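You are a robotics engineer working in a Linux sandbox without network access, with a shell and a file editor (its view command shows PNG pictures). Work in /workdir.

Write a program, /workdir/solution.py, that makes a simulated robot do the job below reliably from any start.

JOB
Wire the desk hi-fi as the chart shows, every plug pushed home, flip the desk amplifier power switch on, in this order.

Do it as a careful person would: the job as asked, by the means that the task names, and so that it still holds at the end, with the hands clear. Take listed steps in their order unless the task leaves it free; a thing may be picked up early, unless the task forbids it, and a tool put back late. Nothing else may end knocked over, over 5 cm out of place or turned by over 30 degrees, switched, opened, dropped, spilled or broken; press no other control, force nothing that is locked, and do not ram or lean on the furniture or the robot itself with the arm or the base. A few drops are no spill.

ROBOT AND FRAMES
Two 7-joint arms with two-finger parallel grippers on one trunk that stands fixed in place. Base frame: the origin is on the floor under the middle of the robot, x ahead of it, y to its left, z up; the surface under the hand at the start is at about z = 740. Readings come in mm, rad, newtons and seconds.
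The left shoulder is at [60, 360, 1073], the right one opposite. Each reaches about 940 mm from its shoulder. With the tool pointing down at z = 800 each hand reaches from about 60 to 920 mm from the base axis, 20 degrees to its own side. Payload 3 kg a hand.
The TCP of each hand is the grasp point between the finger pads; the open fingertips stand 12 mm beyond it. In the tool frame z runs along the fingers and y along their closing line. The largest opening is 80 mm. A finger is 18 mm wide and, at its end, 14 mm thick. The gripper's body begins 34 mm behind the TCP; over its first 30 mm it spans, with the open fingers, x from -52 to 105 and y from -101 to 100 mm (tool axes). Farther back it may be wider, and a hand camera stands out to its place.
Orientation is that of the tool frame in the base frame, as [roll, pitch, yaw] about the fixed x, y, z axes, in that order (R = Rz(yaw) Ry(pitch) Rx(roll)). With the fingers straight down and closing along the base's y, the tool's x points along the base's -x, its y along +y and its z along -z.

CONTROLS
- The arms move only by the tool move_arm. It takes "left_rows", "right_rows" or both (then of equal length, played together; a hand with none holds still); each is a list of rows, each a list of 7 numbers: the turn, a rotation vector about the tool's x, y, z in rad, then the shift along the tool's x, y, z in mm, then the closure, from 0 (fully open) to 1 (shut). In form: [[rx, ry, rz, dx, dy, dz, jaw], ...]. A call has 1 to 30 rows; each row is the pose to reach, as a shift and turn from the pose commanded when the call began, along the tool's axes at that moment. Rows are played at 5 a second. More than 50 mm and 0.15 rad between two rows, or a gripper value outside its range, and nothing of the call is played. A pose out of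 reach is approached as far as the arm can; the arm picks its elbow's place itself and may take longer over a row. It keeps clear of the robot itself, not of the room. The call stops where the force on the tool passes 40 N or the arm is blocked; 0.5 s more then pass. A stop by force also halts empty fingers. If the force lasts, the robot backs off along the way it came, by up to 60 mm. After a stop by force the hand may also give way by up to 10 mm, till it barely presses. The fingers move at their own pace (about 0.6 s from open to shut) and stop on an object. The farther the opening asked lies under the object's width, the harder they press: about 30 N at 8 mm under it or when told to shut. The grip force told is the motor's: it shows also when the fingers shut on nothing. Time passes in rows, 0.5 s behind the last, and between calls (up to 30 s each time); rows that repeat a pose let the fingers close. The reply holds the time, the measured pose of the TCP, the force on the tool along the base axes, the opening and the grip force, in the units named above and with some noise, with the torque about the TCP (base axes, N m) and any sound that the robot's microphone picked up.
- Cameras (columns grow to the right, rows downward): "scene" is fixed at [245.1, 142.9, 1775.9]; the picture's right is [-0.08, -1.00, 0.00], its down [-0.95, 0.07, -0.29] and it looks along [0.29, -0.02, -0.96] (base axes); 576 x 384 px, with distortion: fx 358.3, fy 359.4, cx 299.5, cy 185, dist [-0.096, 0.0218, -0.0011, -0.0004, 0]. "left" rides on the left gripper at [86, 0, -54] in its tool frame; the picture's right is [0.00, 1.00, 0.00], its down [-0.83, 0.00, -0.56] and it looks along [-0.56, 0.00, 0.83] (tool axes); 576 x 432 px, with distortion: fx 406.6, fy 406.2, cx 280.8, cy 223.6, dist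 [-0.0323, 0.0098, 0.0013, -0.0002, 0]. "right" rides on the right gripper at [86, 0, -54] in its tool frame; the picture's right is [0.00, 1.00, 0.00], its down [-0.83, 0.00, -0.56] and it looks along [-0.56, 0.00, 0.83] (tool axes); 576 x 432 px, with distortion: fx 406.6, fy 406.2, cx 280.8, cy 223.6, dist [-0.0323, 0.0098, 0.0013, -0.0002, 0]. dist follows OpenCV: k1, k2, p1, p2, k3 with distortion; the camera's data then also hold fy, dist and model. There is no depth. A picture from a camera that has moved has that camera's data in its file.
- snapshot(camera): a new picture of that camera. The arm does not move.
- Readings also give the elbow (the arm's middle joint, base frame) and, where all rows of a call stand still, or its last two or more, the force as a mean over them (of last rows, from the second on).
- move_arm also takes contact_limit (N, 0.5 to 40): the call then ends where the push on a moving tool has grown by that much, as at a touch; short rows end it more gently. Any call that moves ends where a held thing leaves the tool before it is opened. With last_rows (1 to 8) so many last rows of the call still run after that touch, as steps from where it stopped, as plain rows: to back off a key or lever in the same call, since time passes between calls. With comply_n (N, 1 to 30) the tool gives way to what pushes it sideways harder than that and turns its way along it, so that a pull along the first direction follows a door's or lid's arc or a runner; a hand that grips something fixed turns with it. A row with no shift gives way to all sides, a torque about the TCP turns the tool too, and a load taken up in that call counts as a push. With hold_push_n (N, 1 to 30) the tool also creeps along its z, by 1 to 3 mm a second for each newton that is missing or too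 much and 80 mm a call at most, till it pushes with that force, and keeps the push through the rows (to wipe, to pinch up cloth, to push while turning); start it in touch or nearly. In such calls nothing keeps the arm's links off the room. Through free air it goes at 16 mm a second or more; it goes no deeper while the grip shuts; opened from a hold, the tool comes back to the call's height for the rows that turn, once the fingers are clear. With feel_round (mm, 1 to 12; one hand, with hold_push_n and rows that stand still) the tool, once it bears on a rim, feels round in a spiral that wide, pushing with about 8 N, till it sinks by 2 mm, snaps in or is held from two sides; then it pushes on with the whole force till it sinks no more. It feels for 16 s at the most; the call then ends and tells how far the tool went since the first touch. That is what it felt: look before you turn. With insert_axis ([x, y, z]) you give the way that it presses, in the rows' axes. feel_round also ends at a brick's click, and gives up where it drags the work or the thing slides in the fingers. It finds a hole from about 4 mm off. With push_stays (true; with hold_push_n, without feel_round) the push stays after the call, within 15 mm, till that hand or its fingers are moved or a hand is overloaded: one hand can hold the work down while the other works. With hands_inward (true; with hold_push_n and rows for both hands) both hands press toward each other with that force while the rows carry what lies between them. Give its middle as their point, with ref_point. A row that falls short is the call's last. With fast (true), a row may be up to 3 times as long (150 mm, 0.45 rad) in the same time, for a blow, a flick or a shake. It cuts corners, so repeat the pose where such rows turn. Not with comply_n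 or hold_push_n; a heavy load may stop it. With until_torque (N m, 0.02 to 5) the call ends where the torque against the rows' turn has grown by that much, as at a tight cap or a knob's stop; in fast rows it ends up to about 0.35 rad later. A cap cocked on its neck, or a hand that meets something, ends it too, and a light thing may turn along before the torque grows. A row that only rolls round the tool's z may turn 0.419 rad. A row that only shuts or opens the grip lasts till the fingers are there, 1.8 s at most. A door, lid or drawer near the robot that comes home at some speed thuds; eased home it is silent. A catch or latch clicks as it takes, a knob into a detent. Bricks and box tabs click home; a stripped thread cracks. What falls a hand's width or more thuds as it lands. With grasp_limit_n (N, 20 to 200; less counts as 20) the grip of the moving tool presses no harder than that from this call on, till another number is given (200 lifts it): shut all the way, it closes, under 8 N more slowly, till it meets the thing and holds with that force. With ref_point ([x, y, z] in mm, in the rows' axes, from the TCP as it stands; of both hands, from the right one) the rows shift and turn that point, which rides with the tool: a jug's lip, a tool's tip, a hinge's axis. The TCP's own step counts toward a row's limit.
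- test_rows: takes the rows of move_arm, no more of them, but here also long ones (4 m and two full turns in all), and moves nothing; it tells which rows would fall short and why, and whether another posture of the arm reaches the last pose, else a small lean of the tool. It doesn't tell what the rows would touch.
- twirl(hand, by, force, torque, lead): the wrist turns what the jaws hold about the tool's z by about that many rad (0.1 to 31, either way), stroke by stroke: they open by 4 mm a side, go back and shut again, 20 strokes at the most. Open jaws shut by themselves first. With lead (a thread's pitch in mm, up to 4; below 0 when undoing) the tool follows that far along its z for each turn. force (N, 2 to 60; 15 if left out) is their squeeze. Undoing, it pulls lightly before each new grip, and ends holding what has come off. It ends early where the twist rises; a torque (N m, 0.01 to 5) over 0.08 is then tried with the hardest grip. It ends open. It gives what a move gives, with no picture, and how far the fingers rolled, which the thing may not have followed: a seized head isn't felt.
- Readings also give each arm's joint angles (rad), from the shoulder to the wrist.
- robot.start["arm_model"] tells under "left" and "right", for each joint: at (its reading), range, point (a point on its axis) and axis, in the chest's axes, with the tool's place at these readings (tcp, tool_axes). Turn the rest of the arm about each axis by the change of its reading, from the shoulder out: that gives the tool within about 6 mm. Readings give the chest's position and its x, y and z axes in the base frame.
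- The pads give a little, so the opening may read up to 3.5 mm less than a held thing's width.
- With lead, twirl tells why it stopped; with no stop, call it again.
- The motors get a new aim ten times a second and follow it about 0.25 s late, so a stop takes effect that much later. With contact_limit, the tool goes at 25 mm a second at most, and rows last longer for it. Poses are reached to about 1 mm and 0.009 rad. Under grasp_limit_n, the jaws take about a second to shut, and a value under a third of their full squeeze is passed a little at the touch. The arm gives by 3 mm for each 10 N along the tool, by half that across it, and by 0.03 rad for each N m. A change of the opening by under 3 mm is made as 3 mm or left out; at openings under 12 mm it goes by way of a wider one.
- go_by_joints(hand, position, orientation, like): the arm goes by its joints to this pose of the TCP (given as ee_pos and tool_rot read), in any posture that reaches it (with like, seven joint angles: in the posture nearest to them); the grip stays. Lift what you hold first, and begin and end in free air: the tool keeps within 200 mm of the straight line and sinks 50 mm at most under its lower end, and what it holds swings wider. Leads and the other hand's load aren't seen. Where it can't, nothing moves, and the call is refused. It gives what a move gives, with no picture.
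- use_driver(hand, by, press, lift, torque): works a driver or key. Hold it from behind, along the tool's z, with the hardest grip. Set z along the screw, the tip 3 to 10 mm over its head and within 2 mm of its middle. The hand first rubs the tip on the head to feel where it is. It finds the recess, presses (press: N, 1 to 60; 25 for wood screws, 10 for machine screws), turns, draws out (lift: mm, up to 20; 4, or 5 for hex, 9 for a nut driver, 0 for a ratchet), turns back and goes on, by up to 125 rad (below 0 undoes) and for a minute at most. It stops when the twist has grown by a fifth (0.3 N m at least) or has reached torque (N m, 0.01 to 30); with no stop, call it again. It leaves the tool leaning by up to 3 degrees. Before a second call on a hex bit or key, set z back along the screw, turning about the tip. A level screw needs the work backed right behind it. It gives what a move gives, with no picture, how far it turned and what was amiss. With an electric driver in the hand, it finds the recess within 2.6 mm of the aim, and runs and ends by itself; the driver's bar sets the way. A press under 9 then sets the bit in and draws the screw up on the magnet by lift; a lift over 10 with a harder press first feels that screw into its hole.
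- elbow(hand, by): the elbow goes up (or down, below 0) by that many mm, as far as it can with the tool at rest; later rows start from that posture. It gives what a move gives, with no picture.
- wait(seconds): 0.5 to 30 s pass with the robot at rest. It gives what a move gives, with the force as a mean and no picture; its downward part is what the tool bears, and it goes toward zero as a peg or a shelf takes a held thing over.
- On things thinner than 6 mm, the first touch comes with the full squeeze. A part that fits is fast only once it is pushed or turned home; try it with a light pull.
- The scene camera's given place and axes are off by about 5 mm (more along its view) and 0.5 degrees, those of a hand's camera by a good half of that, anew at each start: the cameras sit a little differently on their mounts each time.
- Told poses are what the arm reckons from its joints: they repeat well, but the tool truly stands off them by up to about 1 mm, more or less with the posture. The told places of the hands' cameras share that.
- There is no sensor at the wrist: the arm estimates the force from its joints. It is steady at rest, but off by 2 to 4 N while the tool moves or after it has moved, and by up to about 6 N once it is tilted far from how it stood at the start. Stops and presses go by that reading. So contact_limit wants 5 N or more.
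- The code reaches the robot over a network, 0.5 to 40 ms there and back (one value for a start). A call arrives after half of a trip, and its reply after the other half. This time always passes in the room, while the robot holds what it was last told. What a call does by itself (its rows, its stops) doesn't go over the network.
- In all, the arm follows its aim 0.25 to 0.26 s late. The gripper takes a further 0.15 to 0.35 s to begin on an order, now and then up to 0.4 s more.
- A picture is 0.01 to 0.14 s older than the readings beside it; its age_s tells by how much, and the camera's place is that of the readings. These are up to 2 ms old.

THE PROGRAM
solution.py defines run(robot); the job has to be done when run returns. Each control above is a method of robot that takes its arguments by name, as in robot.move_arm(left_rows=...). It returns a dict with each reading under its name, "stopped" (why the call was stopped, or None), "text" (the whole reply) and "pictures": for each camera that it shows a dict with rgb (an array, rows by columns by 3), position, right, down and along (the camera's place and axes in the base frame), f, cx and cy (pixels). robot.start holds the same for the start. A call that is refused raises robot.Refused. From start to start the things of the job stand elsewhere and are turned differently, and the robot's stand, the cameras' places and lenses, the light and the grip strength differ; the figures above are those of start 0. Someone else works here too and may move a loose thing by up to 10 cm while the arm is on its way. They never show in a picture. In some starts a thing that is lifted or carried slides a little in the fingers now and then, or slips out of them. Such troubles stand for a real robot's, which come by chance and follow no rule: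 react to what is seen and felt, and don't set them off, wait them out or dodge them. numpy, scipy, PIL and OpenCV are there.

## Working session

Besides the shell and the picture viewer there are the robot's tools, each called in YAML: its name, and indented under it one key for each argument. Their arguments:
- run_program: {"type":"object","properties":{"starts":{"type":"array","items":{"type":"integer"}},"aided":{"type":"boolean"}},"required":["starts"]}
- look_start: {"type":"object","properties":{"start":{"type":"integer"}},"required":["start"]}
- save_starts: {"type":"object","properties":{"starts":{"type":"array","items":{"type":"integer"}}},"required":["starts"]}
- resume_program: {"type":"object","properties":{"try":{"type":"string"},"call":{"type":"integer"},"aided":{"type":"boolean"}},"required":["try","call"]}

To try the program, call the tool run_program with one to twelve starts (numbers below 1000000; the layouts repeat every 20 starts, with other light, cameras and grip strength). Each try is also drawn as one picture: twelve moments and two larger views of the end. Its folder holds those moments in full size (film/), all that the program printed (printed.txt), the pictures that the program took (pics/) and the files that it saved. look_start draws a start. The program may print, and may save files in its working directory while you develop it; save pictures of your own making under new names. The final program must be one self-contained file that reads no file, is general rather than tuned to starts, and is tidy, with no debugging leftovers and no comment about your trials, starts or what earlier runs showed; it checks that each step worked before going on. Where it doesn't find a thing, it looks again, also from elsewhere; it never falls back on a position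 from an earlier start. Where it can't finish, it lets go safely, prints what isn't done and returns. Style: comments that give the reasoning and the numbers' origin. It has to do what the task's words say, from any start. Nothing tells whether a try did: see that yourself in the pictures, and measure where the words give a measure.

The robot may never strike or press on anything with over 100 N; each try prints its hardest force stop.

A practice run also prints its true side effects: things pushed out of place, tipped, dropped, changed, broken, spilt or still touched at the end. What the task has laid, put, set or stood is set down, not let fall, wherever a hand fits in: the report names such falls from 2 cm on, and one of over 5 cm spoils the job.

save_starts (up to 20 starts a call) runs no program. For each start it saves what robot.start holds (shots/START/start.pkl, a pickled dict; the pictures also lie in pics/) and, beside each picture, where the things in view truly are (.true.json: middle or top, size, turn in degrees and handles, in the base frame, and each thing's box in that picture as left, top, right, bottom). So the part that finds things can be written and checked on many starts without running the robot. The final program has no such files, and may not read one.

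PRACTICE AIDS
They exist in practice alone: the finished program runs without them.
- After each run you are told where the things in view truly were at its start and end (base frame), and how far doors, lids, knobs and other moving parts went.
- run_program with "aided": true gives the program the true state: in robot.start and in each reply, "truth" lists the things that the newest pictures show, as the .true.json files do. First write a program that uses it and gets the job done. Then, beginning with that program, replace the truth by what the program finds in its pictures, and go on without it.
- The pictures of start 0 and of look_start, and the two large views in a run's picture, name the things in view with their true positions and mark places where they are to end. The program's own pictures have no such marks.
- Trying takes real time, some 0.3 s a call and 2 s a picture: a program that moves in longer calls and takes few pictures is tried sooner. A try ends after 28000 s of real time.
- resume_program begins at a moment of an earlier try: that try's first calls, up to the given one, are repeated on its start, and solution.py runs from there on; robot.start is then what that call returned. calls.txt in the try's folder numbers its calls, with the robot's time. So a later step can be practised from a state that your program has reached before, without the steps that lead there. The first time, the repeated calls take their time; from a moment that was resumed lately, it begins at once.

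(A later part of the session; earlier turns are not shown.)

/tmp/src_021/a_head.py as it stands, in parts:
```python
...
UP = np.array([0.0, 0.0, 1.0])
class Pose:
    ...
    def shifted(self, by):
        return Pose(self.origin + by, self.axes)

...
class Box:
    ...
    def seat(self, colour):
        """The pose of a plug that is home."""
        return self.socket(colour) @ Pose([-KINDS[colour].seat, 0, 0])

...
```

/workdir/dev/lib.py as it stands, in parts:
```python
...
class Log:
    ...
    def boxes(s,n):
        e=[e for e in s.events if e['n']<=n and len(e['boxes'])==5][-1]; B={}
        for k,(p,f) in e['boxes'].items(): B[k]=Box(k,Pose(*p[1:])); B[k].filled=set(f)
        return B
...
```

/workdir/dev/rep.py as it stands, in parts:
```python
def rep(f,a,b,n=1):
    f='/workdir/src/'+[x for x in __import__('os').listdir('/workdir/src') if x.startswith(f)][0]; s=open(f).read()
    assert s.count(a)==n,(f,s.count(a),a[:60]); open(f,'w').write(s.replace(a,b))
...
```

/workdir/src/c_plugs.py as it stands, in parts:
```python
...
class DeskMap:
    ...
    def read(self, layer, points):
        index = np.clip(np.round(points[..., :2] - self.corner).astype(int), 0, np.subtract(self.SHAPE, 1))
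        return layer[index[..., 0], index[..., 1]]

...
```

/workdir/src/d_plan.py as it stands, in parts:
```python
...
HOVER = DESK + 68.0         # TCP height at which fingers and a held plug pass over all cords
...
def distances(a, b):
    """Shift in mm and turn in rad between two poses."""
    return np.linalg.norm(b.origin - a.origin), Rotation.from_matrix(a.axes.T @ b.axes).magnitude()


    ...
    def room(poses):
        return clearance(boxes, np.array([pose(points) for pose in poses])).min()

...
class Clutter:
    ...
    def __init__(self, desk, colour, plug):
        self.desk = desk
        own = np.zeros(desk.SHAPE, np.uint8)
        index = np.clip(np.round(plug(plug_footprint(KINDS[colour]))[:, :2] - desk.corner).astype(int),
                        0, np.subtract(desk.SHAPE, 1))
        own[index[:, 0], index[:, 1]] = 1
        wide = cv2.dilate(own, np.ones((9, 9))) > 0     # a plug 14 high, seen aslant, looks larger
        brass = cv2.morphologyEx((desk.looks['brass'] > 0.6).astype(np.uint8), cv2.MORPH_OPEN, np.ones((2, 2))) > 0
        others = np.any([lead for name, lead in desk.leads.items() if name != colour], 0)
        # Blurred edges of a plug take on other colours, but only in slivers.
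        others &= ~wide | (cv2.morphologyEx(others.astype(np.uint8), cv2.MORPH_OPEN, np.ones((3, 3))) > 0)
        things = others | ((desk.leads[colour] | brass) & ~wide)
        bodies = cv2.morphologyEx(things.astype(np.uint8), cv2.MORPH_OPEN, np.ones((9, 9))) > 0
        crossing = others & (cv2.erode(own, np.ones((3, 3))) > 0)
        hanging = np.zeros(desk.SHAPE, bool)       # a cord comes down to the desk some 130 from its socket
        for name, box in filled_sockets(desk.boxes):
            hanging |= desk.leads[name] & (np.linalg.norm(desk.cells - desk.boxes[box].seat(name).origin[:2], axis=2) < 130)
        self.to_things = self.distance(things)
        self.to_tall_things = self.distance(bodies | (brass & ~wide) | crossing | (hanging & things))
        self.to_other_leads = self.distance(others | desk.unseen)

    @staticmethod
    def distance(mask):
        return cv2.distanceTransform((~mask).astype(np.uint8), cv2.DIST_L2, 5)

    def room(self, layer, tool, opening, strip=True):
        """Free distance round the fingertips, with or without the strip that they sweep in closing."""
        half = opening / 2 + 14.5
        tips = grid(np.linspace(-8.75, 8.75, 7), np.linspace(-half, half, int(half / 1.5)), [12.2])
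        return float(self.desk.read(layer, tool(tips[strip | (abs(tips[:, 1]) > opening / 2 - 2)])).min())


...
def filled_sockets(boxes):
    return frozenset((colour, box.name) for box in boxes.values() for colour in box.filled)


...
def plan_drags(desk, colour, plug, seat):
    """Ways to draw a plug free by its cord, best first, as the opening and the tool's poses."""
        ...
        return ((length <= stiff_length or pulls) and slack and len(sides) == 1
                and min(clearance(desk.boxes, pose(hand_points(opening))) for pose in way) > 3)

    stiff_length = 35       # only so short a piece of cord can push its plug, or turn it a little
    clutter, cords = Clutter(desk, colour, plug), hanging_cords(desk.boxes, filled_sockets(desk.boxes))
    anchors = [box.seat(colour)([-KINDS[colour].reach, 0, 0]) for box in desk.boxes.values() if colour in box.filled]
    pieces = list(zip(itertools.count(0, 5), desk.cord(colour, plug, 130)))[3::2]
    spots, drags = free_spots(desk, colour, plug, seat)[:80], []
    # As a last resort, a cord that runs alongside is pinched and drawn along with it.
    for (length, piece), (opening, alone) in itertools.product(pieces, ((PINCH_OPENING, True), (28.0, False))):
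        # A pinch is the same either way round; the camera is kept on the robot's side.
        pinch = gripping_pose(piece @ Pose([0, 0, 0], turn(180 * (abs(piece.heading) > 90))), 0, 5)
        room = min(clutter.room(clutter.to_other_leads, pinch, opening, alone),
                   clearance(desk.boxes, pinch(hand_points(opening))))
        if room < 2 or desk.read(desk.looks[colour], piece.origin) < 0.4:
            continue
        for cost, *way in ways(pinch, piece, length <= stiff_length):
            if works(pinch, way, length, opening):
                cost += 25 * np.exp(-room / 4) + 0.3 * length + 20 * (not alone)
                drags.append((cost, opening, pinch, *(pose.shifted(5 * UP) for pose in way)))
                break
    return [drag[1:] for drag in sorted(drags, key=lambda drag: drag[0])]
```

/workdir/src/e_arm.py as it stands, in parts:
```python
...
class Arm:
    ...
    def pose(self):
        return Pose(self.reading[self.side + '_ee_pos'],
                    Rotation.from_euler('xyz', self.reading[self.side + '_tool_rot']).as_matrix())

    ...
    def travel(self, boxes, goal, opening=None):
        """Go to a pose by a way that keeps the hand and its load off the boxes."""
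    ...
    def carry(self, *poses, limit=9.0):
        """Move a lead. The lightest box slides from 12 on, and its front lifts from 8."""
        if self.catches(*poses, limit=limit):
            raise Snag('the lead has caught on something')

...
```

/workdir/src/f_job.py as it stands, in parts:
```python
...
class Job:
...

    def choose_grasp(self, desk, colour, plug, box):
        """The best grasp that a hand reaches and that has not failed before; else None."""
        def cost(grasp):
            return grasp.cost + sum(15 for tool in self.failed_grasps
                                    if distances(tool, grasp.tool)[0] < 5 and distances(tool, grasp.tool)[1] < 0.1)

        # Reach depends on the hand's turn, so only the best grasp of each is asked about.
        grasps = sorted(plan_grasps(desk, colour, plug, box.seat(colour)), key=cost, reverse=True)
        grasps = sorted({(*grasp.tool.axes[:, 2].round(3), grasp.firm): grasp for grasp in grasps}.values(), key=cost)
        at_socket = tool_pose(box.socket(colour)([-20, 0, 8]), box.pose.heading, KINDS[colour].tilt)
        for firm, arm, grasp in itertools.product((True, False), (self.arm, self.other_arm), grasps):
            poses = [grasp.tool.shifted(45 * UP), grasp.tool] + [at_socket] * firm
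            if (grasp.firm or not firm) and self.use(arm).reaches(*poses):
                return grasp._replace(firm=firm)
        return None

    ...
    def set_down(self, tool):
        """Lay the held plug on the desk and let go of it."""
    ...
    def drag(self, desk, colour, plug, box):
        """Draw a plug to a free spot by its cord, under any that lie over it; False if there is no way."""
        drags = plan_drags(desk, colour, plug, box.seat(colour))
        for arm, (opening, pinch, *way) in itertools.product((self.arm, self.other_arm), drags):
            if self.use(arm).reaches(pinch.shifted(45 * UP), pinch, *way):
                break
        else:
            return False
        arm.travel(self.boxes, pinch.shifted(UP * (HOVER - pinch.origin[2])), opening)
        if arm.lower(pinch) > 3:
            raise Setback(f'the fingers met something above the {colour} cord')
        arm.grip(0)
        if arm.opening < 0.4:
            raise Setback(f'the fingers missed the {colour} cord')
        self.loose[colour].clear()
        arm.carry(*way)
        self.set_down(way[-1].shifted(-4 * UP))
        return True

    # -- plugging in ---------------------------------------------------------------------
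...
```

```bash
cd /workdir; cat src/c_plugs.py
```

```text
def plug_parts(kind):
    """A plug's convex parts as corner points: strain relief, body, then the brass."""
    def turned(*profile, y=0.0):
        return np.vstack([np.insert(circle(radius, 16) + [y, 0], 0, x, 1) for x, radius in profile])

    relief = turned((-kind.reach, 2.9), (kind.rear, kind.relief))
    if kind is PHONO:
        body = turned((kind.rear, 5.5), (kind.rear + 2, 6.9), (kind.front - 1, 6.9), (kind.front, 6.2))
        return [relief, body, turned((kind.front, 5.5), (kind.seat, 5.5)), turned((kind.seat, 1.6), (kind.reach, 1.6))]
    corners = grid((kind.rear + 1.5, kind.front - 1.5), (-14.5, 14.5), (-5.5, 5.5))      # rounded by 1.5
    body = (corners[:, None] + 1.5 * np.vstack([np.eye(3), -np.eye(3)])).reshape(-1, 3)
    return [relief, body, *[turned((kind.front, 2), (kind.reach, 2), y=y) for y in kind.pins]]


def plug_outline(view, kind, pose):
    """The outlines of a plug's parts that show in the view: points in its frame, normals, groups."""
    parts = plug_parts(kind)
    eye = pose.inverse()(view.camera.origin)
    points, normals, groups, nearer = [], [], [], []
    for index in sorted(range(len(parts)), key=lambda i: np.linalg.norm(parts[i].mean(0) - eye)):
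        pixels = view.project(pose(parts[index])).astype(np.float32)
        hull = cv2.convexHull(pixels, returnPoints=False)[:, 0]
        for a, b in zip(hull, np.roll(hull, -1)):
            du, dv = pixels[b] - pixels[a]
            length = np.hypot(du, dv)
            count = int(np.ceil(length / 3))
            for share in (np.arange(count) + 0.5) / max(count, 1):
                pixel = (pixels[a] + share * (pixels[b] - pixels[a])).tolist()
                if all(cv2.pointPolygonTest(other, pixel, True) < -1 for other in nearer):
                    points.append(parts[index][a] + share * (parts[index][b] - parts[index][a]))
                    normals.append((dv / length, -du / length))
                    groups.append(8 * index + round(np.arctan2(dv, du) * 4 / np.pi) % 8)
        nearer.append(pixels[hull])
    return np.array(points), np.array(normals), np.array(groups)


def fit_plug(view, colour, pose, spans, steps, doubts=np.inf):
    """The plug's pose near the given one, by its outlines; None if no such plug shows there.

    spans and steps are for x, y, z, heading and pitch in the plug's frame. A change by one
    of its doubts must pay for itself with 1 % more score.
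    """
    kind = KINDS[colour]
    free = np.flatnonzero(spans)

    def changes(trials):
        full = np.zeros((len(trials), 5))
        full[:, free] = trials
        return full

    def score(trials):
        change = changes(trials)
        turns = Rotation.from_euler('ZY', change[:, 3:], degrees=True).as_matrix()
        placed = pose(points @ turns.transpose(0, 2, 1) + change[:, None, :3])
        return view.edge_score(placed, normals, groups) / (1 + 0.01 * ((change / doubts) ** 2).sum(1))

    points, normals, groups = plug_outline(view, kind, pose)
    change = changes(search(score, np.array(spans)[free], np.array(steps)[free])[0][None])[0]
    pose = pose @ Pose(change[:3], turn(*change[3:]))
    return pose if plug_shows(view, colour, pose) else None


def has_colours(colour, body, relief):
    """Whether the first tones have the lead's colour and the second are a black strain relief's."""
    if np.isnan(body[:, 0]).mean() > 0.5 or np.isnan(relief[:, 0]).mean() > 0.5:
        return False
    body, relief = np.nanmedian(body, 0), np.nanmedian(relief, 0)
    if colour == 'white':       # in the hand's shade it is no brighter than the desk, only still neutral
        return bool(np.hypot(body[0], body[1] - 0.05) < 0.2 and body[2] - relief[2] > 0.7)
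    return bool(likeness(body, colour) > 0.4 and likeness(relief, 'black') > 0.4)


def plug_shows(view, colour, pose):
    kind = KINDS[colour]
    across = np.linspace(-1, 1, 5) * (kind.width / 2 - 3.5)
    body = view.tone_at(pose(grid(np.linspace(kind.rear + 3, kind.front - 3, 5), across, [5.5])))
    relief = view.tone_at(pose(grid((kind.rear - 5, kind.rear - 3), (-1.5, 0, 1.5), [3.0])))
    return has_colours(colour, body, relief)


def fit_plugged(view, colour, seat):
    """The pose of a plug that is in its socket, even if that has moved or the plug droops; else None."""
    seat = seat.shifted(-0.7 * UP)      # the play of the pin in its hole
    for spans in ((9, 5, 0, 3, 0), (20, 16, 0, 8, 0)):
        plug = fit_plug(view, colour, seat, spans, (1.3, 1, 1, 3, 1))
        plug = plug and fit_plug(view, colour, plug, (3, 1, 0, 3, 9), (0.7, 0.5, 1, 1.5, 1.5), doubts=(9, 9, 1, 9, 5))
        if plug:
            mouth = plug([KINDS[colour].seat, 0, 0])
            return plug.shifted(view.cast(mouth, seat.origin[2]) - mouth)
    return None


def fit_held_plug(view, colour, pose):
    """A held plug's pose, given the one it has if it lay flat and has not slid; else None.

    The pads fix its side and heading, and from behind a slide along its axis hardly shows.
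    That leaves its height and pitch, which the upper halves of four rims tell.
    """
    kind = KINDS[colour]
    arc = circle(1, 36)[3:16]
    rises = np.arange(-14, 14.01, 0.1)

    def rim(x, section, brighter=0):
        """For each rise: how sharp a step (of that sign, going outwards) lies there, and its row."""
        points = pose(np.insert(section, 0, x, 1))
        normals = image_normals(view.project, points, np.insert(np.gradient(section, axis=0), 0, 0, 1) @ pose.axes.T)
        normals *= np.sign(normals[len(arc) // 2, 1])       # the picture is upside down
        pixels = view.project(points + rises[:, None, None] * pose.axes[:, 2])
        steps = np.nan_to_num(sample(view.rgb, pixels + 1.2 * normals) - sample(view.rgb, pixels - 1.2 * normals))
        size = np.sqrt(1 + np.linalg.norm(np.clip(brighter * steps.mean(1), 0, None) if brighter else steps.mean(1), axis=1))
        # The glossy top mirrors the room in soft streaks, which must not count.
        sharpness = size - (np.roll(size, 9) + np.roll(size, -9)) / 2
        at = middles + slopes * x
        return np.interp(at, rises, sharpness), np.interp(at, rises, pixels[:, len(arc) // 2, 1])

    middles, slopes = grid(np.arange(-7, 7.01, 0.1), np.arange(-0.35, 0.351, 0.005)).T
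    top = arc * 6.9 if kind is PHONO else np.c_[arc[:, 0] * 13, np.full(len(arc), 6.9)]
    cord, _ = rim(-kind.reach, arc * 2.5, -1)
    relief, _ = rim(kind.rear, arc * kind.relief, 1)
    rear, rear_row = rim(kind.rear + 1.3, top)
    front, front_row = rim(kind.front - 1, top)
    front[front_row < rear_row + 4] = 0.5        # hidden behind the rear rim, if the plug points down
    best = (cord + relief + rear + front - 0.05 * middles ** 2 - 10 * slopes ** 2).argmax()
    middle, slope = middles[best], slopes[best]
    seen = pose @ Pose([0, 0, middle], turn(0, -np.degrees(np.arctan(slope))))
    face = view.tone_at(seen(np.insert(arc[2:-2] * 5.6, 0, kind.rear, 1)))
    black = view.tone_at(seen(np.insert(arc[2:-2] * 3.5, 0, kind.rear - 3, 1)))
    if not has_colours(colour, face, black):
        return None
    # Its lower end lay on the desk, which is known better than camera and arm measure (to 1.5).
    return seen.shifted(-np.clip(middle + min(slope * kind.rear, slope * kind.front), -1.5, 1.0) * pose.axes[:, 2])


class DeskMap:
    """What a view from above shows in front of the boxes, on a 1 mm grid."""

    SHAPE = (360, 520)      # a little more than the camera sees from the look-down pose

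    def __init__(self, view, boxes, aim):
        self.view, self.boxes, self.aim = view, boxes, aim
        self.corner = np.round(view.camera.origin[:2] - (170, 260))
        self.cells = grid(*map(np.arange, self.SHAPE)).reshape(*self.SHAPE, 2) + self.corner
        points = np.insert(self.cells, 2, LYING, axis=2)
        tone = view.tone_at(points)
        for box in boxes.values():
            inside = box.pose.inverse()(points)
            tone[(inside[..., 0] > -1) & (abs(inside[..., 1]) < box.type.width / 2 + 30)] = np.nan
        self.unseen = np.isnan(tone[..., 0])
        tone = np.nan_to_num(tone)
        # The desk's front edge parts strips that are mostly unlike the desk from those that are like it.
        strange = (np.hypot(tone[..., 0], tone[..., 1]) > 0.3) | (tone[..., 2] < -0.8)
        votes = np.cumsum(cv2.blur(np.where(self.unseen, 0, strange - 0.5), (161, 1)), 0)
        self.unseen |= np.arange(self.SHAPE[0])[:, None] < votes.argmax(0)
        tone[self.unseen] = 0
        clear = votes.max(0) > 4
        self.edge = self.corner[0] + np.median(votes.argmax(0)[clear]) if clear.sum() > 200 else None
        # Brightness counts against the desk near by, since the arms throw wide soft shadows.
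        light = np.clip(tone[..., 2] * 64 + 160, 0, 255).astype(np.uint8)
        tone[..., 2] -= np.where(self.unseen, 0, (cv2.medianBlur(light, 61) - 160.0) / 64)
        self.looks = {name: likeness(tone, name) for name in (*KINDS, 'brass', 'black')}
        self.leads = {}
        for colour in KINDS:
            _, labels, stats, _ = cv2.connectedComponentsWithStats((self.looks[colour] > 0.5).astype(np.uint8))
            self.leads[colour] = (labels > 0) & (stats[labels, cv2.CC_STAT_AREA] >= 20)    # less is grain

    def read(self, layer, points):
        index = np.clip(np.round(points[..., :2] - self.corner).astype(int), 0, np.subtract(self.SHAPE, 1))
        return layer[index[..., 0], index[..., 1]]

    def centres(self, plug):
        """Off the picture's middle, heights show as shifts and the plug's surroundings are cut off."""
        x, y, _ = plug.origin - self.aim
        return -85 < x < 120 and abs(y) < 80 and self.shows(plug)

    def shows(self, plug):
        return not self.read(self.unseen, plug(grid((-24, -12, 0, 12), (-6, 6), [0]))).any()

    def crowds(self, other, colour, plug):
        """Whether another lead passes within 20 of a plug or its first 40 of cord, without lying on that."""
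        near = plug(grid(np.arange(-65, 12, 2), np.arange(-20, 21, 2), [0]))
        return (self.read(self.leads[other], near).sum() > 15
                and sum(self.read(self.leads[other], piece(grid(range(-2, 3), [0], [0]))).sum()
                        for piece in self.cord(colour, plug, 50)) < 3)

    def plugs(self, colour):
        """Poses of the loose plugs of one colour, the surest first."""
        kind, own = KINDS[colour], self.looks[colour]
        half, along = kind.width / 2, np.linspace(kind.rear + 2.5, kind.front - 2.5, 6)
        template = [(own, grid(along, np.linspace(2 - half, half - 2, 5))),                     # body
                    (own, grid(along, (-half - 3.5, half + 3.5))),                              # beside it
                    (self.looks['black'], grid(np.linspace(2 - kind.reach, kind.rear - 2.5, 4), (-1.5, 0, 1.5))),
                    (self.looks['brass'], grid(np.linspace(kind.front + 3, kind.reach - 3, 5), kind.pins)),
                    (own, grid(-kind.reach - np.arange(3, 9, 2), [0]))]                         # cord
        # A cord, 4.5 thick, fills 0.4 of a square of 11.
        places = self.cells[::2, ::2][cv2.blur(own, (11, 11))[::2, ::2] > 0.42][:8000]
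        headings = np.arange(-180, 180, 5)
        body, beside, relief, brass, cord = np.array(
            [[self.read(layer, places[:, None] + points @ turn(heading)[:2, :2].T).mean(1) for heading in headings]
             for layer, points in template])
        scores = (0.4 * (body - beside) + 0.3 * relief + 0.15 * (brass + cord)) * (body > 0.5) * (body - beside > 0.3)
        # Plugs in sockets stand 29 higher, and so seem further off. They are wiped out with those found.
        known = [Pose(self.view.cast(box.seat(colour).origin, LYING), box.pose.axes)
                 for box in self.boxes.values() if colour in box.filled]
        found = []
        while scores.size and len(known) + len(found) < 2:
            for plug in known + found:
                x, y, _ = plug.inverse()(np.insert(places, 2, LYING, 1)).T
                scores[:, (abs(x + 15) < 40) & (abs(y) < half + 3)] = 0
            i, j = np.unravel_index(scores.argmax(), scores.shape)
            if scores[i, j] < 0.5:      # a plug in full sight scores about 0.9, one with a cord across it 0.7
                break
            rough = Pose([*places[j], LYING], turn(headings[i]))
            found.append(fit_plug(self.view, colour, rough, (3, 2, 0, 8, 0), (0.7, 0.7, 1, 2, 1)) or rough)
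        return [plug for plug in found if self.shows(plug)]

    def cord(self, colour, plug, length):
        """Poses along a plug's cord, 5 apart and pointing towards the plug.

        The best hundred courses are followed at once, which carries over where leads cross it.
        """
        own = cv2.GaussianBlur(self.looks[colour], (0, 0), 1.5)
        courses, scores = np.array([[[*plug([-KINDS[colour].reach, 0, 0])[:2], plug.heading]]]), np.zeros(1)
        for _ in range(length // 5):
            index, bend = grid(range(len(courses)), (-16, -8, 0, 8, 16)).T
            courses = courses[index.astype(int)]
            heading = np.radians(courses[:, -1, 2] + bend)
            points = courses[:, -1, :2] - 5 * np.c_[np.cos(heading), np.sin(heading)]
            scores = scores[index.astype(int)] + self.read(own, points) - (bend / 40) ** 2
            best = np.argsort(-scores)[:100]
            courses, scores = np.hstack([courses, np.c_[points, np.degrees(heading)][:, None]])[best], scores[best]
        return [Pose([x, y, LYING], turn(heading)) for x, y, heading in courses[0]]
```

```bash
cd /workdir; cat src/b_see.py; cat dev/m_full.py dev/build.py dev/resume.py; cat /tmp/t.sh
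```

```text
# ---------------------------------------------------------------------------------------
# Seeing
# ---------------------------------------------------------------------------------------

def to_pixels(picture, points):
    """Points in the camera's frame -> column and row, by OpenCV's lens model."""
    depth = np.maximum(points[..., 2], 1.0)
    x, y = points[..., 0] / depth, points[..., 1] / depth
    k1, k2, p1, p2, k3 = picture.get('dist', np.zeros(5))
    r2 = np.minimum(x * x + y * y, 2.0)
    gain = 1 + r2 * (k1 + r2 * (k2 + r2 * k3))
    u = x * gain + 2 * p1 * x * y + p2 * (r2 + 2 * x * x)
    v = y * gain + p1 * (r2 + 2 * y * y) + 2 * p2 * x * y
    return np.stack([picture['f'] * u + picture['cx'],
                     picture.get('fy', picture['f']) * v + picture['cy']], -1)


def sample(image, pixels):
    """The image at fractional pixels; NaN outside it."""
    flat = pixels.reshape(-1, 2).astype(np.float32)
    rows = np.resize(flat, (-(-len(flat) // 1024), 1024, 2))    # remap limits each side
    values = cv2.remap(image, rows, None, cv2.INTER_LINEAR, borderValue=[np.nan] * 4)
    channels = image.shape[2:]
    return values.reshape(-1, *channels)[:len(flat)].reshape(*pixels.shape[:-1], *channels)


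def search(score, spans, steps):
    """The best parameters within +-spans, and their score: a full grid, then finer ones."""
    steps = np.array(steps, float)
    trials = grid(*[np.arange(-span, span + step / 2, step) for span, step in zip(spans, steps)])
    for _ in range(5):
        scores = score(trials)
        best = trials[scores.argmax()]
        steps = steps / 2
        trials = best + grid(*[(0, -1, 1)] * len(steps)) * steps
    return best, float(scores.max())


def finger_points(opening, side):
    """Corners of one finger in the tool frame: 14 thick at the pad, 26 from 20 behind the TCP."""
    return np.array([(x, side * (opening / 2 + y), z) for x in (-8.75, 8.75)
                     for z, thickness in ((12.2, 14), (-5, 15), (-20, 26), (-34, 26))
                     for y in (0, thickness)])


def pad_edges(opening):
    """Points on the outline of the black finger pads, their tangents, and the pads' middles."""
    # Straight pieces of one pad's outline, y counted from its gripping face; point counts.
    pieces = [((6.3, 1.5, 11.71), (6.3, 8.0, 11.71), 8), ((8.75, 9.38, 8.5), (8.75, 9.43, -4.5), 8),
              ((7.0, 8.03, -5.7), (-6.0, 8.08, -5.7), 8), ((-9.32, 0.26, 5.5), (-9.32, 0.26, 9.0), 3),
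              ((-5.5, 0.26, 12.56), (-3.0, 0.26, 12.56), 3)]
    points = np.vstack([np.linspace(a, b, n) for a, b, n in pieces]) + [0, opening / 2, 0]
    tangents = np.vstack([np.tile(np.subtract(b, a), (n, 1)) for a, b, n in pieces])
    middles = np.tile([0, opening / 2 + 4, 3], (len(points), 1))
    return [np.vstack([part, part * [1, -1, 1]]) for part in (points, tangents, middles)]


def image_normals(project, points, tangents):
    along = project(points + 0.01 * tangents) - project(points)
    return along[..., ::-1] * [1, -1] / np.linalg.norm(along, axis=-1, keepdims=True)


def calibrate_mount(picture, told, opening):
    """The camera's true pose in the tool frame, from the pads against the desk; else None.

    The told mount is off by some 3 mm and 0.25 degrees, too much for a 4.5 mm hole.
    """
    def mount(error):
        return Pose(told.origin + error[:3], Rotation.from_rotvec(error[3:]).as_matrix() @ told.axes)

    def project(points, error=np.zeros(6)):
        return to_pixels(picture, mount(error).inverse()(points))

    def contrast(pixels, reach):
        return np.nan_to_num(sample(grey, pixels + reach * normals) - sample(grey, pixels - reach * normals))

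    grey = cv2.GaussianBlur(picture['rgb'].mean(2, dtype=np.float32), (0, 0), 0.8)
    points, tangents, middles = pad_edges(opening)
    normals = image_normals(project, points, tangents)
    normals *= np.sign(((project(points) - project(middles)) * normals).sum(1))[:, None]
    shift, _ = search(lambda shifts: np.clip(contrast(project(points - shifts[:, None]), 2), -30, 30).sum(1),
                      (10, 10, 10), (0.7, 0.7, 0.7))
    error, spread = np.r_[shift, 0, 0, 0], np.array([3, 3, 3, 0.003, 0.003, 0.003])
    for reach in (4, 2, 2):
        # The edge lies at the middle of the brightness step along each normal.
        offsets = np.arange(-reach, reach + 0.05, 0.1)[:, None]
        steps = contrast(project(points, error) + offsets[..., None] * normals, 1)
        peak = offsets[steps.argmax(0), 0]
        weights = np.clip(steps - 0.6 * steps.max(0), 0, None) * (abs(offsets - peak) < 2.5) + 1e-9
        edges = project(points, error) + ((weights * offsets).sum(0) / weights.sum(0))[:, None] * normals
        good = (steps.max(0) > 6) & (abs(peak) < reach - 0.05) & (edges[:, 1] < len(grey) - 5)
        fit = least_squares(
            lambda e: np.r_[((project(points, e) - edges) * normals).sum(1)[good] / 0.3, e / spread],
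            error, loss='soft_l1', x_scale=spread)
        error = fit.x
    # Good edges fit to 0.15 px; 30 points are both pads' two longest pieces.
    return mount(error) if (abs(fit.fun[:-6]) < 1.5).sum() >= 30 else None


def desk_hue(tones):
    """The hue that most of the light comes in. The desk's is (0.12, -0.26), but for a cast of up to 0.2."""
    hues = grid(np.arange(-0.2, 0.45, 0.03), np.arange(-0.6, 0.05, 0.03))
    votes = np.exp(tones[:, 2]) @ (np.linalg.norm(tones[:, None, :2] - hues, axis=2) < 0.05)
    return hues[(votes * np.exp(-((hues - (0.12, -0.26)) ** 2).sum(1) / 0.08)).argmax()]


class View:
    """A hand camera's picture, with the fingers blanked out (NaN).

    tone holds log(red/green), log(blue/green) and log brightness, each less that of the
    cream desk, which takes out the light's and the camera's colour cast. hue is the first
    two of the desk, if they are known for this camera.
    """

    def __init__(self, picture, tool, mount, opening, hue=None):
        self.picture, self.tool, self.camera = picture, tool, tool @ mount
        self.rgb = cv2.GaussianBlur(picture['rgb'].astype(np.float32), (0, 0), 0.8)
        log = np.log(self.rgb + 4)
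        tone = np.dstack([log[..., 0] - log[..., 1], log[..., 2] - log[..., 1], log.mean(2)])
        near = tone[:len(tone) * 2 // 3:3, ::3].reshape(-1, 3)
        cream = np.linalg.norm(near[:, :2] - (desk_hue(near[::4]) if hue is None else hue), axis=1) < 0.1
        desk = np.median(near[cream] if cream.any() else near, 0)
        self.hue, self.tone = desk[:2], tone - desk
        fingers = np.zeros(log.shape[:2], np.uint8)
        for side in (-1, 1):
            corners = self.project(tool(finger_points(opening + 1, side)))
            cv2.fillConvexPoly(fingers, cv2.convexHull(corners.round().astype(np.int32)), 1)
        self.rgb[fingers > 0] = self.tone[fingers > 0] = np.nan

    def project(self, points):
        return to_pixels(self.picture, self.camera.inverse()(points))

    def tone_at(self, points):
        return sample(self.tone, self.project(points))

    def cast(self, points, height):
        """Where the lines of sight through points reach that height."""
        rays = np.asarray(points) - self.camera.origin
        return self.camera.origin + rays * ((height - self.camera.origin[2]) / rays[..., 2:])

    def edge_score(self, points, normals, groups):
        """How well outlines (trials x points x 3) lie on colour steps.

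        Steps are averaged within each group before taking their size, so that grain cancels,
        and the root keeps one strong edge from outvoting several faint ones.
        """
        pixels = self.project(points)
        steps = np.nan_to_num(sample(self.rgb, pixels + 1.2 * normals) - sample(self.rgb, pixels - 1.2 * normals))
        members = (groups == np.unique(groups)[:, None]).astype(np.float32)
        sizes = members.sum(1)
        means = np.linalg.norm((members / sizes[:, None]) @ steps, axis=-1)
        return np.sqrt(means + 1) @ sizes


def likeness(tone, colour):
    """0..1: how much tones look like that material.

    The bounds lie about half way between the materials' tones: red (1.1, 0), orange
    (0.55, -0.6), brass (0.17, -0.55), green (-0.7, -0.3), blue (-0.4, 0.7), white
    (-0.04, 0.11, brighter than the desk by 0.2), black (darker than the desk by 1.3).
    """
    red, blue, light = np.moveaxis(np.nan_to_num(tone), -1, 0)
    if colour == 'red':
        return ramp(red, 0.4, 0.7) * ramp(blue, -0.38, -0.22)
    if colour == 'orange':
        return ramp(red, 0.25, 0.4) * ramp(blue, -0.18, -0.33) * ramp(red, 0.95, 0.8)
    if colour == 'brass':
        return ramp(blue, -0.12, -0.3) * ramp(red, 0.45, 0.3) * ramp(red, -0.1, 0.0)
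    if colour == 'green':
        return ramp(red, -0.2, -0.4) * ramp(blue, 0.1, -0.05)
    if colour == 'blue':
        return ramp(blue, 0.25, 0.45)
    if colour == 'white':
        return ramp(blue, 0.03, 0.07) * ramp(light, -0.08, 0.08) * ramp(red, -0.25, -0.15)
    return ramp(light, -0.6, -1.0) * ramp(abs(red), 0.55, 0.3)


SOCKET_MISFIT = 0.55       # a true socket stays under this; bare faces and loose plugs are above


def socket_pattern(box_type, colour):
    """A socket's patches as (points in its frame, tone), tones as on the shaded face.

    A phono socket is a coloured ring, 18 across, round a brass one of 10. A speaker socket
    is a coloured field of 42 x 22 with a black (left) and a red disc of 13.
    """
    paint = {'orange': (0.48, -0.75, -0.68), 'red': (0.9, -0.23, -0.93), 'white': (-0.02, 0.05, 0.05),
             'blue': (-0.37, 0.64, -0.75), 'green': (-0.65, -0.42, -1.0)}[colour]
    if KINDS[colour] is PHONO:
        patches = [(circle(6.8, 6)[:3], paint), (circle(6.8, 6)[3:], paint),
                   (circle(3.0, 4), (0.18, -0.3, -0.4)), ([(14, 0), (-14, 0), (0, -14)], box_type.tone)]
    else:
        patches = [([(18.5, 7), (18.5, -7), (0, 7)], paint), ([(-18.5, 7), (-18.5, -7), (0, -7)], paint),
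                   (circle(4.3, 4) - [9.5, 0], (0.75, 0.04, -0.9)), (circle(4.3, 4) + [9.5, 0], (-0.07, 0.08, -1.33)),
                   ([(27, 0), (-27, 0), (12, -16), (-12, -16)], box_type.tone)]
    return [(np.insert(np.array(points, float), 0, 0, axis=1), np.array(tone)) for points, tone in patches]


def socket_misfit(view, box_type, colour, places, axes=np.eye(3)):
    """0..1 for each place: how unlike that socket it looks (NaN if out of sight)."""
    misfits = []
    for points, tone in socket_pattern(box_type, colour):
        seen = view.tone_at(places[:, None] + points @ axes.T).mean(1)
        # Blur and gloss wash a hue out by up to a third; shade moves the brightness by 0.5.
        spread = np.r_[0.16 + 0.35 * abs(tone[:2]), 0.5]
        misfits.append(1 - np.exp(-0.5 * (((seen - tone) / spread) ** 2).sum(1)))
    return np.mean(misfits, 0)


def find_box(views, name, colours, others):
    """A box's pose to about 5 mm, by these sockets of it in views from afar; else None."""
    box_type = BOX_TYPES[name]
    xs, ys = np.arange(480, 900, 2), np.arange(-640, 760, 2)        # as far as the hands reach
    places = grid(xs, ys, [SOCKET_HEIGHT])
    taken = np.zeros(len(ys), bool)
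    for other in others:
        taken |= abs(ys - other.pose.origin[1]) < other.type.width / 2 + 40
    maps = {}
    for colour in colours:
        misfit = np.fmin.reduce([socket_misfit(view, box_type, colour, places) for view in views])
        maps[colour] = np.nan_to_num(misfit, nan=1.0).reshape(len(xs), len(ys))
    least, pose = SOCKET_MISFIT, None
    for heading in range(-12, 13, 2) if len(colours) > 1 else [0]:
        cells = {colour: ahead(heading + 90)[:2] * box_type.sockets[colour] / 2 for colour in colours}
        misfit = np.mean([np.roll(maps[colour], -cells[colour].round().astype(int), (0, 1)) for colour in colours], 0)
        misfit[:, taken] = 1.0
        i, j = np.unravel_index(misfit.argmin(), misfit.shape)
        if misfit[i, j] < least:
            least, pose = misfit[i, j], Pose([xs[i], ys[j], SOCKET_HEIGHT], turn(heading))
    return pose


def socket_outline(colour):
    """Points, tangents and edge groups of a socket's rings, in its frame."""
    rings = [(0, 2.25), (0, 5), (0, 8.5)] if KINDS[colour] is PHONO else \
        [(y, radius) for y in BANANA.pins for radius in (3.2, 6.5)]
    unit = circle(1, 20)
    points = np.vstack([unit * radius + [y, 0] for y, radius in rings])
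    tangents = np.tile(unit[:, ::-1] * [-1, 1], (len(rings), 1))
    return np.insert(points, 0, 0, 1), np.insert(tangents, 0, 0, 1), np.arange(len(points)) // len(unit)


def socket_is_open(view, colour, socket):
    """Whether it shows all round: a phono socket's brass about the dark hole, a speaker socket's red disc.

    An empty socket scores 0.7 or more, a filled one 0.25 or less.
    """
    def ring(radius, y=0.0):
        return view.tone_at(socket(np.insert(circle(radius, 8) + [y, 0], 0, 0, 1)))

    marks = ring(3.6)[:, 2] - np.median(ring(0.8)[:, 2]) if KINDS[colour] is PHONO else ring(4.8, BANANA.pins[0])[:, 0]
    return np.sort(marks)[1] > 0.45


def along_face(view, box, colour, socket):
    """A socket's frame turned along the shadow's edge, which is seen some 4 before the face's foot."""
    half = box.type.width / 2 - 8
    ys = np.arange(-half, half, 2.5) - box.type.sockets[colour]
    points, left = socket(grid([-4], ys, [FACE_FOOT - SOCKET_HEIGHT])), socket.axes[:, 1]
    normals = image_normals(view.project, points, left)

    def score(trials):
        inward = trials[:, :1] - np.tan(np.radians(trials[:, 1:])) * ys
        return view.edge_score(points + inward[..., None] * socket.axes[:, 0], normals, np.arange(len(ys)) // 10)

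    (_, angle), _ = search(score, (6, 14), (0.5, 0.5))
    return Pose(socket.origin, turn(socket.heading + angle))


def measure_socket(view, box, colour):
    """An empty socket's pose, as fitted to its rings and the face's foot; None if not there."""
    def with_place(socket, span):
        points, tangents, groups = socket_outline(colour)
        points, tangents = socket(points), tangents @ socket.axes.T
        normals = image_normals(view.project, points, tangents)
        shift, _ = search(lambda trials: view.edge_score(points + np.insert(trials, 2, 0, 1)[:, None], normals, groups),
                          (span, span), (0.5, 0.5))
        return socket.shifted(np.r_[shift, 0])

    socket = box.socket(colour)
    shifts = grid(np.arange(-30, 31), np.arange(-30, 31), [0])
    misfit = np.nan_to_num(socket_misfit(view, box.type, colour, socket.origin + shifts, socket.axes), nan=1.0)
    misfit += 0.01 * np.maximum(np.linalg.norm(shifts, axis=1) - 16, 0)     # the next socket is 42 away
    if misfit.min() > SOCKET_MISFIT:
        return None
    socket = with_place(socket.shifted(shifts[misfit.argmin()]), 3.5)
    socket = with_place(along_face(view, box, colour, socket), 1.0)
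    return socket if socket_is_open(view, colour, socket) else None


def MAIN(job):
    setbacks=0
    for _ in range(30):
        if job.switched_on or setbacks>=6: break
        if not job.attempt(job.step): setbacks+=1; job.attempt(job.get_clear)
    for arm in job.arms.values(): job.attempt(job.park,arm)
    print('ON' if job.switched_on else ['NOT DONE']+job.open_sockets())
import sys,glob
src=''.join(open(f).read() for f in sorted(glob.glob('/workdir/src/[a-z]_*.py')))
if len(sys.argv)>1 and sys.argv[1]=='final': out=src
else:
    main=open(sys.argv[1]).read() if len(sys.argv)>1 else 'def MAIN(job): job.run()\n'
    out=src+"\n\nQUIET=('look_down','look_at_socket','locate_socket','calibrate','survey','lift','let_go','confirm','connect','insert','check_wiring','wire_next','look_for_plugs','check_empty')\nTRACED=QUIET+('choose_grasp','take','set_down','measure_hold','feel_in','locate_plug','flip_switch','press_home','lamp_is_lit','get_clear','drag','recover_plugs')\n"+main+open('/workdir/dev/wrap.py').read()
compile(out,'solution.py','exec'); open('/workdir/solution.py','w').write(out); print(len(src.split('\n')),'lines')
# python3 dev/resume.py RUN n [main.py]: a solution.py that goes on with the job from that call
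import sys,subprocess
exec(open('/workdir/dev/lib.py').read())
L=Log(sys.argv[1]); n=int(sys.argv[2]); B=L.boxes(n); L.view(L.snaps()[-1])
P=lambda p:f'Pose({p.origin.tolist()},np.array({p.axes.tolist()}))'
s='''
def _init(self,robot,side):
    self.robot,self.side,self.reading=robot,side,robot.start; self.sign=1 if side=='left' else -1; self.asked=self.opening; self.load=(); self.snapped=False
    self.told_mount,self.mount,self.hue,robot.start[side+'_joint angles0']=_ARMS[side]
Arm.__init__=_init
'''
s+='_ARMS={'+','.join(f"'{h}':({P(L.mounts[h][0])},{P(L.mounts[h][1])},np.array({L.hues[h].tolist()}),0)" for h in('left','right'))+'}\n'
s+='def SETUP(job):\n'
for k,b in B.items(): s+=f"    job.boxes['{k}']=Box('{k}',{P(b.pose)}); job.boxes['{k}'].filled=set({sorted(b.filled)})\n"
side=[e for e in L.events if e['n']<=n][-1]['side']
s+=f"    job.arm=job.arms['{side}']\n"
for h in('left','right'): s+=f"    job.robot.start=dict(job.robot.start); job.robot.start['{h}_joint angles']={list(L.calls[0][h+'_joint angles'])}\n"
main=open(sys.argv[3] if len(sys.argv)>3 else '/workdir/dev/m_full.py').read().replace('def MAIN(job):\n','def MAIN(job):\n    SETUP(job)\n')
open('/tmp/m_res.py','w').write(s+main); subprocess.run(['python3','/workdir/dev/build.py','/tmp/m_res.py'])
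#!/bin/bash
# compact trace
cd /workdir
sed -e 's/; the commanded pose.*$//' -e 's/stopped in row [0-9]* (\(.\)[a-z]* hand)/\1/' -e 's/,747.0//g' -e 's/ p-\?0)/)/g' -e 's/\.[0-9]\([,) ]\)/\1/g' -e 's/the force on the tool changed by as much as was asked/touch/' -e 's/, / /g' runs/$1/trace.txt | grep -v -e " connect " -e " wire_next " -e " insert " -e " get_clear" -e "None \['heard: snap" -e "feel_in'\] .: touch" -e "feel_in .*-> True" -e "locate_plug .*-> P" -e "take .*True\]" -e "measure_hold .*-> P" | sed -E -e 's/^(#[0-9-]+ take) .* (->|!!)/\1 \2/' -e 's/^(#[0-9-]+ (measure_hold|feel_in)) .* (->|!!)/\1 \3/' -e 's/ choose_grasp \./ CG/' -e 's/measure_hold/mh/' -e 's/^ +//' -e 's/^#([0-9]+)-[0-9]+/#\1/' -e 's/G\((c[0-9]+) P\([-0-9,]+ /G(\1 (/' | cut -c1-130 | awk '{if ($0 ~ / CG /) printf "\n"; printf "%s | ", $0}'; echo
```

```bash
cd /workdir; ls runs | tail -40; for s in 16 28 34 25 35 38 27 23 21 33; do echo -n "$s: "; grep -c "heard: snap" runs/021_start$s/trace.txt; done; cat dev/wrap.py; cat dev/rep.py; /tmp/t.sh 021_start16
```

```text
014_start18
014_start19
014_start3
014_start4
014_start6
014_start7
014_start8
015_start10
015_start12
015_start14
015_start15
015_start16
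015_start18
015_start19
015_start2
015_start5
015_start6
015_start8
015_start9
016_start14
017_start14
018_start16
019_start16
020_start16
021_start16
021_start20
021_start21
021_start23
021_start25
021_start27
021_start28
021_start33
021_start34
021_start35
021_start36
021_start38
022_start36
023_start36
024_start36
025_start20
16: 10
28: 10
34: 10
25: 10
35: 10
38: 10
27: 10
23: 10
21: 10
33: 10


# ======== development wrapper ========
import pickle as _pk, time as _tm, traceback as _tb, functools as _ft
_LOG=[]; _OUT=open('trace.txt','w'); _STATE={}
def _say(*a): print(*a,file=_OUT,flush=True)
def _fmt(x):
    if isinstance(x,Pose): return f'P({x.origin[0]:.1f},{x.origin[1]:.1f},{x.origin[2]:.1f} h{x.heading:.0f} p{-np.degrees(np.arcsin(x.axes[2,0])):.0f})'
    if isinstance(x,Box): return x.name
    if isinstance(x,Grasp): return f'G(c{x.cost:.0f} {_fmt(x.tool)} o{x.opening:.0f} {"F" if x.firm else "loose"}{" cov" if x.covered else ""})'
    if isinstance(x,(tuple,list)): return '['+' '.join(_fmt(y) for y in x[:4])+']'
    if isinstance(x,(float,np.floating)): return f'{x:.1f}'
    if isinstance(x,np.ndarray): return str(x.round(1)) if x.size<5 else '.'
    if isinstance(x,(str,int,bool,np.bool_,type(None))): return str(x)
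    return '.'
class _Robot:
    def __init__(s,r): s.r=r; s.start=r.start; s.Refused=r.Refused; s.n=0; s.truth={}
    def __getattr__(s,name):
        def call(**k):
            out=getattr(s.r,name)(**k); s.n+=1
            e={a:b for a,b in out.items() if a!='pictures'}; e['call']=name; e['n']=s.n; e['stack']=list(_STACK)
            e['pictures']={c:{a:(cv2.imencode('.png',b)[1] if a=='rgb' else b) for a,b in p.items()} for c,p in out.get('pictures',{}).items()}
            e['args']={a:b for a,b in k.items() if 'rows' not in a}
            _LOG.append(e)
            if name!='test_rows' and (out.get('stopped') or 'heard' in out['text']):
                extra=[l for l in out['text'].split('\n') if l.startswith(('heard','the '))]
                _say(f'   #{s.n} {_STACK[-1:]} {str(out.get("stopped"))[:150]} {extra}')
            elif name=='test_rows' and not out['text'].startswith('every'): _say(f'   #{s.n} reach: {out["text"][:110]}')
            return out
        return call
_STACK=[]
def _trace(owner,name,quiet=False):
    f=getattr(owner,name)
    @_ft.wraps(f)
    def g(self,*a,**k):
        _STACK.append(name); n0=_STATE['r'].n
        try: out=f(self,*a,**k)
        except Setback as e: _say(f'#{n0}-{_STATE["r"].n} {name} {" ".join(_fmt(x) for x in a)} !! {e}'); raise
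        finally: _STACK.pop()
        if not quiet: _say(f'#{n0}-{_STATE["r"].n} {name} {" ".join(_fmt(x) for x in a)} -> {_fmt(out)}')
        _LOG.append({'event':name,'n':_STATE['r'].n,'args':[_plain(x) for x in a],'out':_plain(out),'side':_STATE['job'].arm.side,
                     'boxes':{n:(_plain(b.pose),{c:_plain(b.seat(c)) for c in b.filled}) for n,b in _STATE['job'].boxes.items()},
                     'loose':{c:[_plain(p) for p in l] for c,l in _STATE['job'].loose.items()},'mounts':{n:(_plain(x.told_mount),_plain(x.mount)) for n,x in _STATE['job'].arms.items()}})
        return out
    setattr(owner,name,g)
def _plain(x):
    if isinstance(x,Pose): return ('pose',x.origin,x.axes)
    if isinstance(x,Box): return x.name
    if isinstance(x,(tuple,list)): return [_plain(y) for y in x]
    return x if isinstance(x,(float,int,str,bool,np.ndarray,np.generic)) else None
for _n in TRACED:
    if hasattr(Job,_n): _trace(Job,_n,_n in QUIET)
_push0=Arm.push
def _push(self,inward,way,free,height):
    n0=_STATE['r'].n; _STACK.append('push')
    try: out=_push0(self,inward,way,free,height)
    finally: _STACK.pop()
    F=[round(float((free-np.array(e[self.side+'_ft_force']))@inward)) for e in _LOG if 'call' in e and e['n']>=n0 and self.side+'_ft_force' in e]
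    _say(f'   push {F} {self.snapped}'); return out
Arm.push=_push
def run(robot):
    r=_STATE['r']=_Robot(robot); t0=_tm.time()
    _LOG.append({'call':'start','n':0,'stack':[],**{a:b for a,b in robot.start.items() if a!='pictures'},'pictures':{}})
    try:
        job=_STATE['job']=Job(r)
        MAIN(job)
    except Exception: print(_tb.format_exc()[-1500:]); _say(_tb.format_exc())
    finally:
        _pk.dump(_LOG,open('log.pkl','wb'))
        print('calls',r.n,'robot time',max(e.get('time',0) for e in _LOG),'real',round(_tm.time()-t0))
def rep(f,a,b,n=1):
    f='/workdir/src/'+[x for x in __import__('os').listdir('/workdir/src') if x.startswith(f)][0]; s=open(f).read()
    assert s.count(a)==n,(f,s.count(a),a[:60]); open(f,'w').write(s.replace(a,b))
def cut(f,a,b,new):
    "replace from marker a up to (not incl.) marker b"
    f='/workdir/src/'+[x for x in __import__('os').listdir('/workdir/src') if x.startswith(f)][0]; s=open(f).read()
    assert s.count(a)==1,(f,s.count(a),a[:60]); i=s.index(a); j=len(s) if b is None else s.index(b,i+1); open(f,'w').write(s[:i]+new+s[j:])

#23 CG white P(538,227 h28) amplifier -> G(c6 (h28 p22) o30 F) | push [1 5 7 11 14 14 15 3] True | 
#56 CG red P(566,174 h-10) converter -> G(c0 (h-10 p22) o30 F) | push [-1 3 9 10 10 10 3] True | 
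#93 CG red P(553,83 h-31) amplifier -> G(c8 (h-31 p22) o30 F) | push [1 6 8 10 10 1] True | 
#124 CG white P(502,286 h74) converter -> G(c0 (h74 p22) o30 F) | push [-2 2 8 10 14 14 14 3] True | 
#157 CG orange P(515,372 h-1) converter -> G(c0 (h-1 p22) o30 F) | push [1 6 8 12 16 15 14 4] True | 
#190 CG orange P(510,428 h64) player -> G(c0 (h64 p22) o30 F) | push [0 6 9 11 10 0] True | 
#221 CG blue P(569,557 h-4) left speaker -> G(c8 (h-4 p27) o48 F) | push [-1 3 6 8 11 14 15 2] True | 
#256 CG blue P(528,-5 h-4) amplifier -> G(c0 (h-4 p27) o48 F) | push [-1 3 8 10 10 9 1] True | 
#289 CG green P(552,-126 h-14) amplifier -> G(c5 (h-14 p27) o48 F) | push [-1 3 4 3 7 12 16 19 15 1] True | 
#325 CG green P(528,-241 h-41) right speaker -> G(c7 (h-41 p27) o48 F) | push [-1 6 7 7 9 12 15 17 18 4] True | #381 lamp_is_lit  -> False | #391 ['push'] None ['heard: click'] | push [0 0 -1 -1 3 8 -1 -1] True | #393 lamp_is_lit  -> True | #381 flip_switch  -> None | 
```

```bash
cd /workdir; cp -r src /tmp/src_025; cat > /tmp/p9.py <<'EOF'
exec(open('/workdir/dev/rep.py').read())
rep('d',"""        hanging = np.zeros(desk.SHAPE, bool)       # a cord comes down to the desk some 130 from its socket
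        for name, box in filled_sockets(desk.boxes):
            hanging |= desk.leads[name] & (np.linalg.norm(desk.cells - desk.boxes[box].seat(name).origin[:2], axis=2) < 130)
""","""        hanging, fixed = np.zeros((2, *desk.SHAPE), bool)
        for name, box in filled_sockets(desk.boxes):       # a cord comes down to the desk some 130 from its socket
            hanging |= desk.leads[name] & (np.linalg.norm(desk.cells - desk.boxes[box].seat(name).origin[:2], axis=2) < 130)
            fixed |= desk.leads[name] & others
""")
rep('d',"""        self.to_other_leads = self.distance(others | desk.unseen)
""","""        self.to_other_leads = self.distance(others | desk.unseen)
        self.to_fixed_leads = self.distance(fixed)
""")
rep('d',"""    # As a last resort, a cord that runs alongside is pinched and drawn along with it.
""","""    # As a last resort, a loose cord that runs alongside is pinched and drawn along with it.
""")
rep('d',"""        room = min(clutter.room(clutter.to_other_leads, pinch, opening, alone),
""","""        room = min(clutter.room(clutter.to_other_leads, pinch, opening, alone),
                   clutter.room(clutter.to_fixed_leads, pinch, opening),
""")
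rep('f',"""    def choose_grasp(self, desk, colour, plug, box):
        \"\"\"The best grasp that a hand reaches and that has not failed before; else None.\"\"\"
        def cost(grasp):
            return grasp.cost + sum(15 for tool in self.failed_grasps
                                    if distances(tool, grasp.tool)[0] < 5 and distances(tool, grasp.tool)[1] < 0.1)
""","""    def failures(self, tool):
        \"\"\"How often a grasp has failed at about this pose.\"\"\"
        return sum(np.less(distances(failed, tool), (6, 0.16)).all() for failed in self.failed_grasps)

    def choose_grasp(self, desk, colour, plug, box):
        \"\"\"The best grasp that a hand reaches, shunning those that have failed; else None.\"\"\"
        def cost(grasp):
            return grasp.cost + 15 * self.failures(grasp.tool)
""")
rep('f',"""        drags = plan_drags(desk, colour, plug, box.seat(colour))
""","""        drags = sorted(plan_drags(desk, colour, plug, box.seat(colour)), key=lambda drag: self.failures(drag[1]))
""")
rep('f',"""        arm.travel(self.boxes, pinch.shifted(UP * (HOVER - pinch.origin[2])), opening)
""","""        arm.travel(self.boxes, pinch.shifted(UP * (HOVER - pinch.origin[2])), opening)
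        self.failed_grasps.append(pinch)
""")
rep('f',"""        arm.carry(*way)
        self.set_down(way[-1].shifted(-4 * UP))
""","""        arm.carry(*way)
        self.failed_grasps.pop()
        self.set_down(way[-1].shifted(-4 * UP))
""")
EOF
python3 /tmp/p9.py && python3 dev/resume.py 021_start36 388
```

```text
1756 lines
```

resume_program:
  try: "021_start36"
  call: 388
  aided: true

```text
start 36: the program ran to its end; ended at 738 s after 120 calls; force stops 0; side effects: none; picture: runs/026_start36/film.png
truly, at the start (base frame, mm): orange digital lead middle [436.0, 424.0, 743.0]; orange phono plug middle [516.0, 372.0, 747.0], turned -92.0 degrees; white signal lead middle [445.0, 231.0, 744.0]; white phono plug middle [499.0, 307.0, 747.0], turned -65.0 degrees; white phono plug middle [538.0, 227.0, 747.0], turned -62.0 degrees; red signal lead middle [485.0, 160.0, 745.0]; red phono plug middle [577.0, 178.0, 747.0], turned -108.0 degrees; red phono plug middle [549.0, 92.0, 747.0], turned -108.0 degrees; blue speaker lead middle [403.0, 286.0, 743.0]; blue banana plug middle [569.0, 557.0, 747.0], turned -94.0 degrees; blue banana plug middle [528.0, -6.0, 747.0], turned -94.0 degrees; green speaker lead middle [442.0, -162.0, 743.0]; green banana plug middle [552.0, -127.0, 747.0], turned -104.0 degrees; green banana plug middle [524.0, -244.0, 747.0], turned -104.0 degrees; desk amplifier power switch middle [671.0, -73.0, 820.0], turned to -0.0 degrees (shut 0.0, open 36.0); right desk speaker middle [706.0, -208.0, 835.0], turned -85.0 degrees
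truly, at the end (base frame, mm): orange digital lead middle [543.0, 297.0, 765.0]; orange phono plug middle [627.0, 352.0, 776.0], turned -89.0 degrees; orange phono plug middle [619.0, 250.0, 775.0], turned -82.0 degrees; white signal lead middle [575.0, 133.0, 782.0]; white phono plug middle [626.0, 203.0, 777.0], turned -78.0 degrees; white phono plug middle [628.0, 115.0, 776.0], turned -88.0 degrees; red signal lead middle [555.0, 115.0, 768.0]; red phono plug middle [631.0, 163.0, 775.0], turned -84.0 degrees; red phono plug middle [629.0, 73.0, 775.0], turned -86.0 degrees; blue speaker lead middle [461.0, 274.0, 750.0]; blue banana plug middle [625.0, 537.0, 776.0], turned -76.0 degrees; blue banana plug middle [634.0, 6.0, 776.0], turned -89.0 degrees; green speaker lead middle [533.0, -142.0, 763.0]; green banana plug middle [636.0, -69.0, 776.0], turned -89.0 degrees; green banana plug middle [619.0, -216.0, 776.0], turned -86.0 degrees; desk amplifier power switch middle [678.0, -73.0, 820.0], turned to 36.0 degrees (shut 0.0, open 36.0)
truly, parts that move: desk amplifier power switch turns from 0 (shut) to 36 (open) degrees: -0 at the start, -0 to 36 on the way, 36 at the end
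ON
calls 120 robot time 737.8 real 338
```

```bash
cd /workdir; /tmp/t.sh 026_start36; cat runs/026_start36/printed.txt | tail
```

```text
#6 recover_plugs  -> None | 
#12 CG white P(591,199 h36) amplifier -> None | 
#12 CG white P(591,199 h36) amplifier -> None | #24 ['set_down'] l: touch | #26 ['set_down'] l: touch | #19 set_down P(485,109,754 h-28 p5) -> None | #12 drag . white P(591,199 h36) amplifier -> True | 
#44 CG white P(548,209 h72) amplifier -> G(c22 (h62 p22) o34 F) | #63 ['feel_in'] l: it sank and bears again or is held from two sides | push [0 5 10 11 12 14 2] True | #71 ['let_go'] l: touch | #105 lamp_is_lit  -> False | #115 ['push'] None ['heard: click'] | push [0 -1 1 2 5 10 -2 0] True | #117 lamp_is_lit  -> True | #105 flip_switch  -> None | 
ON
calls 120 robot time 737.8 real 338
```

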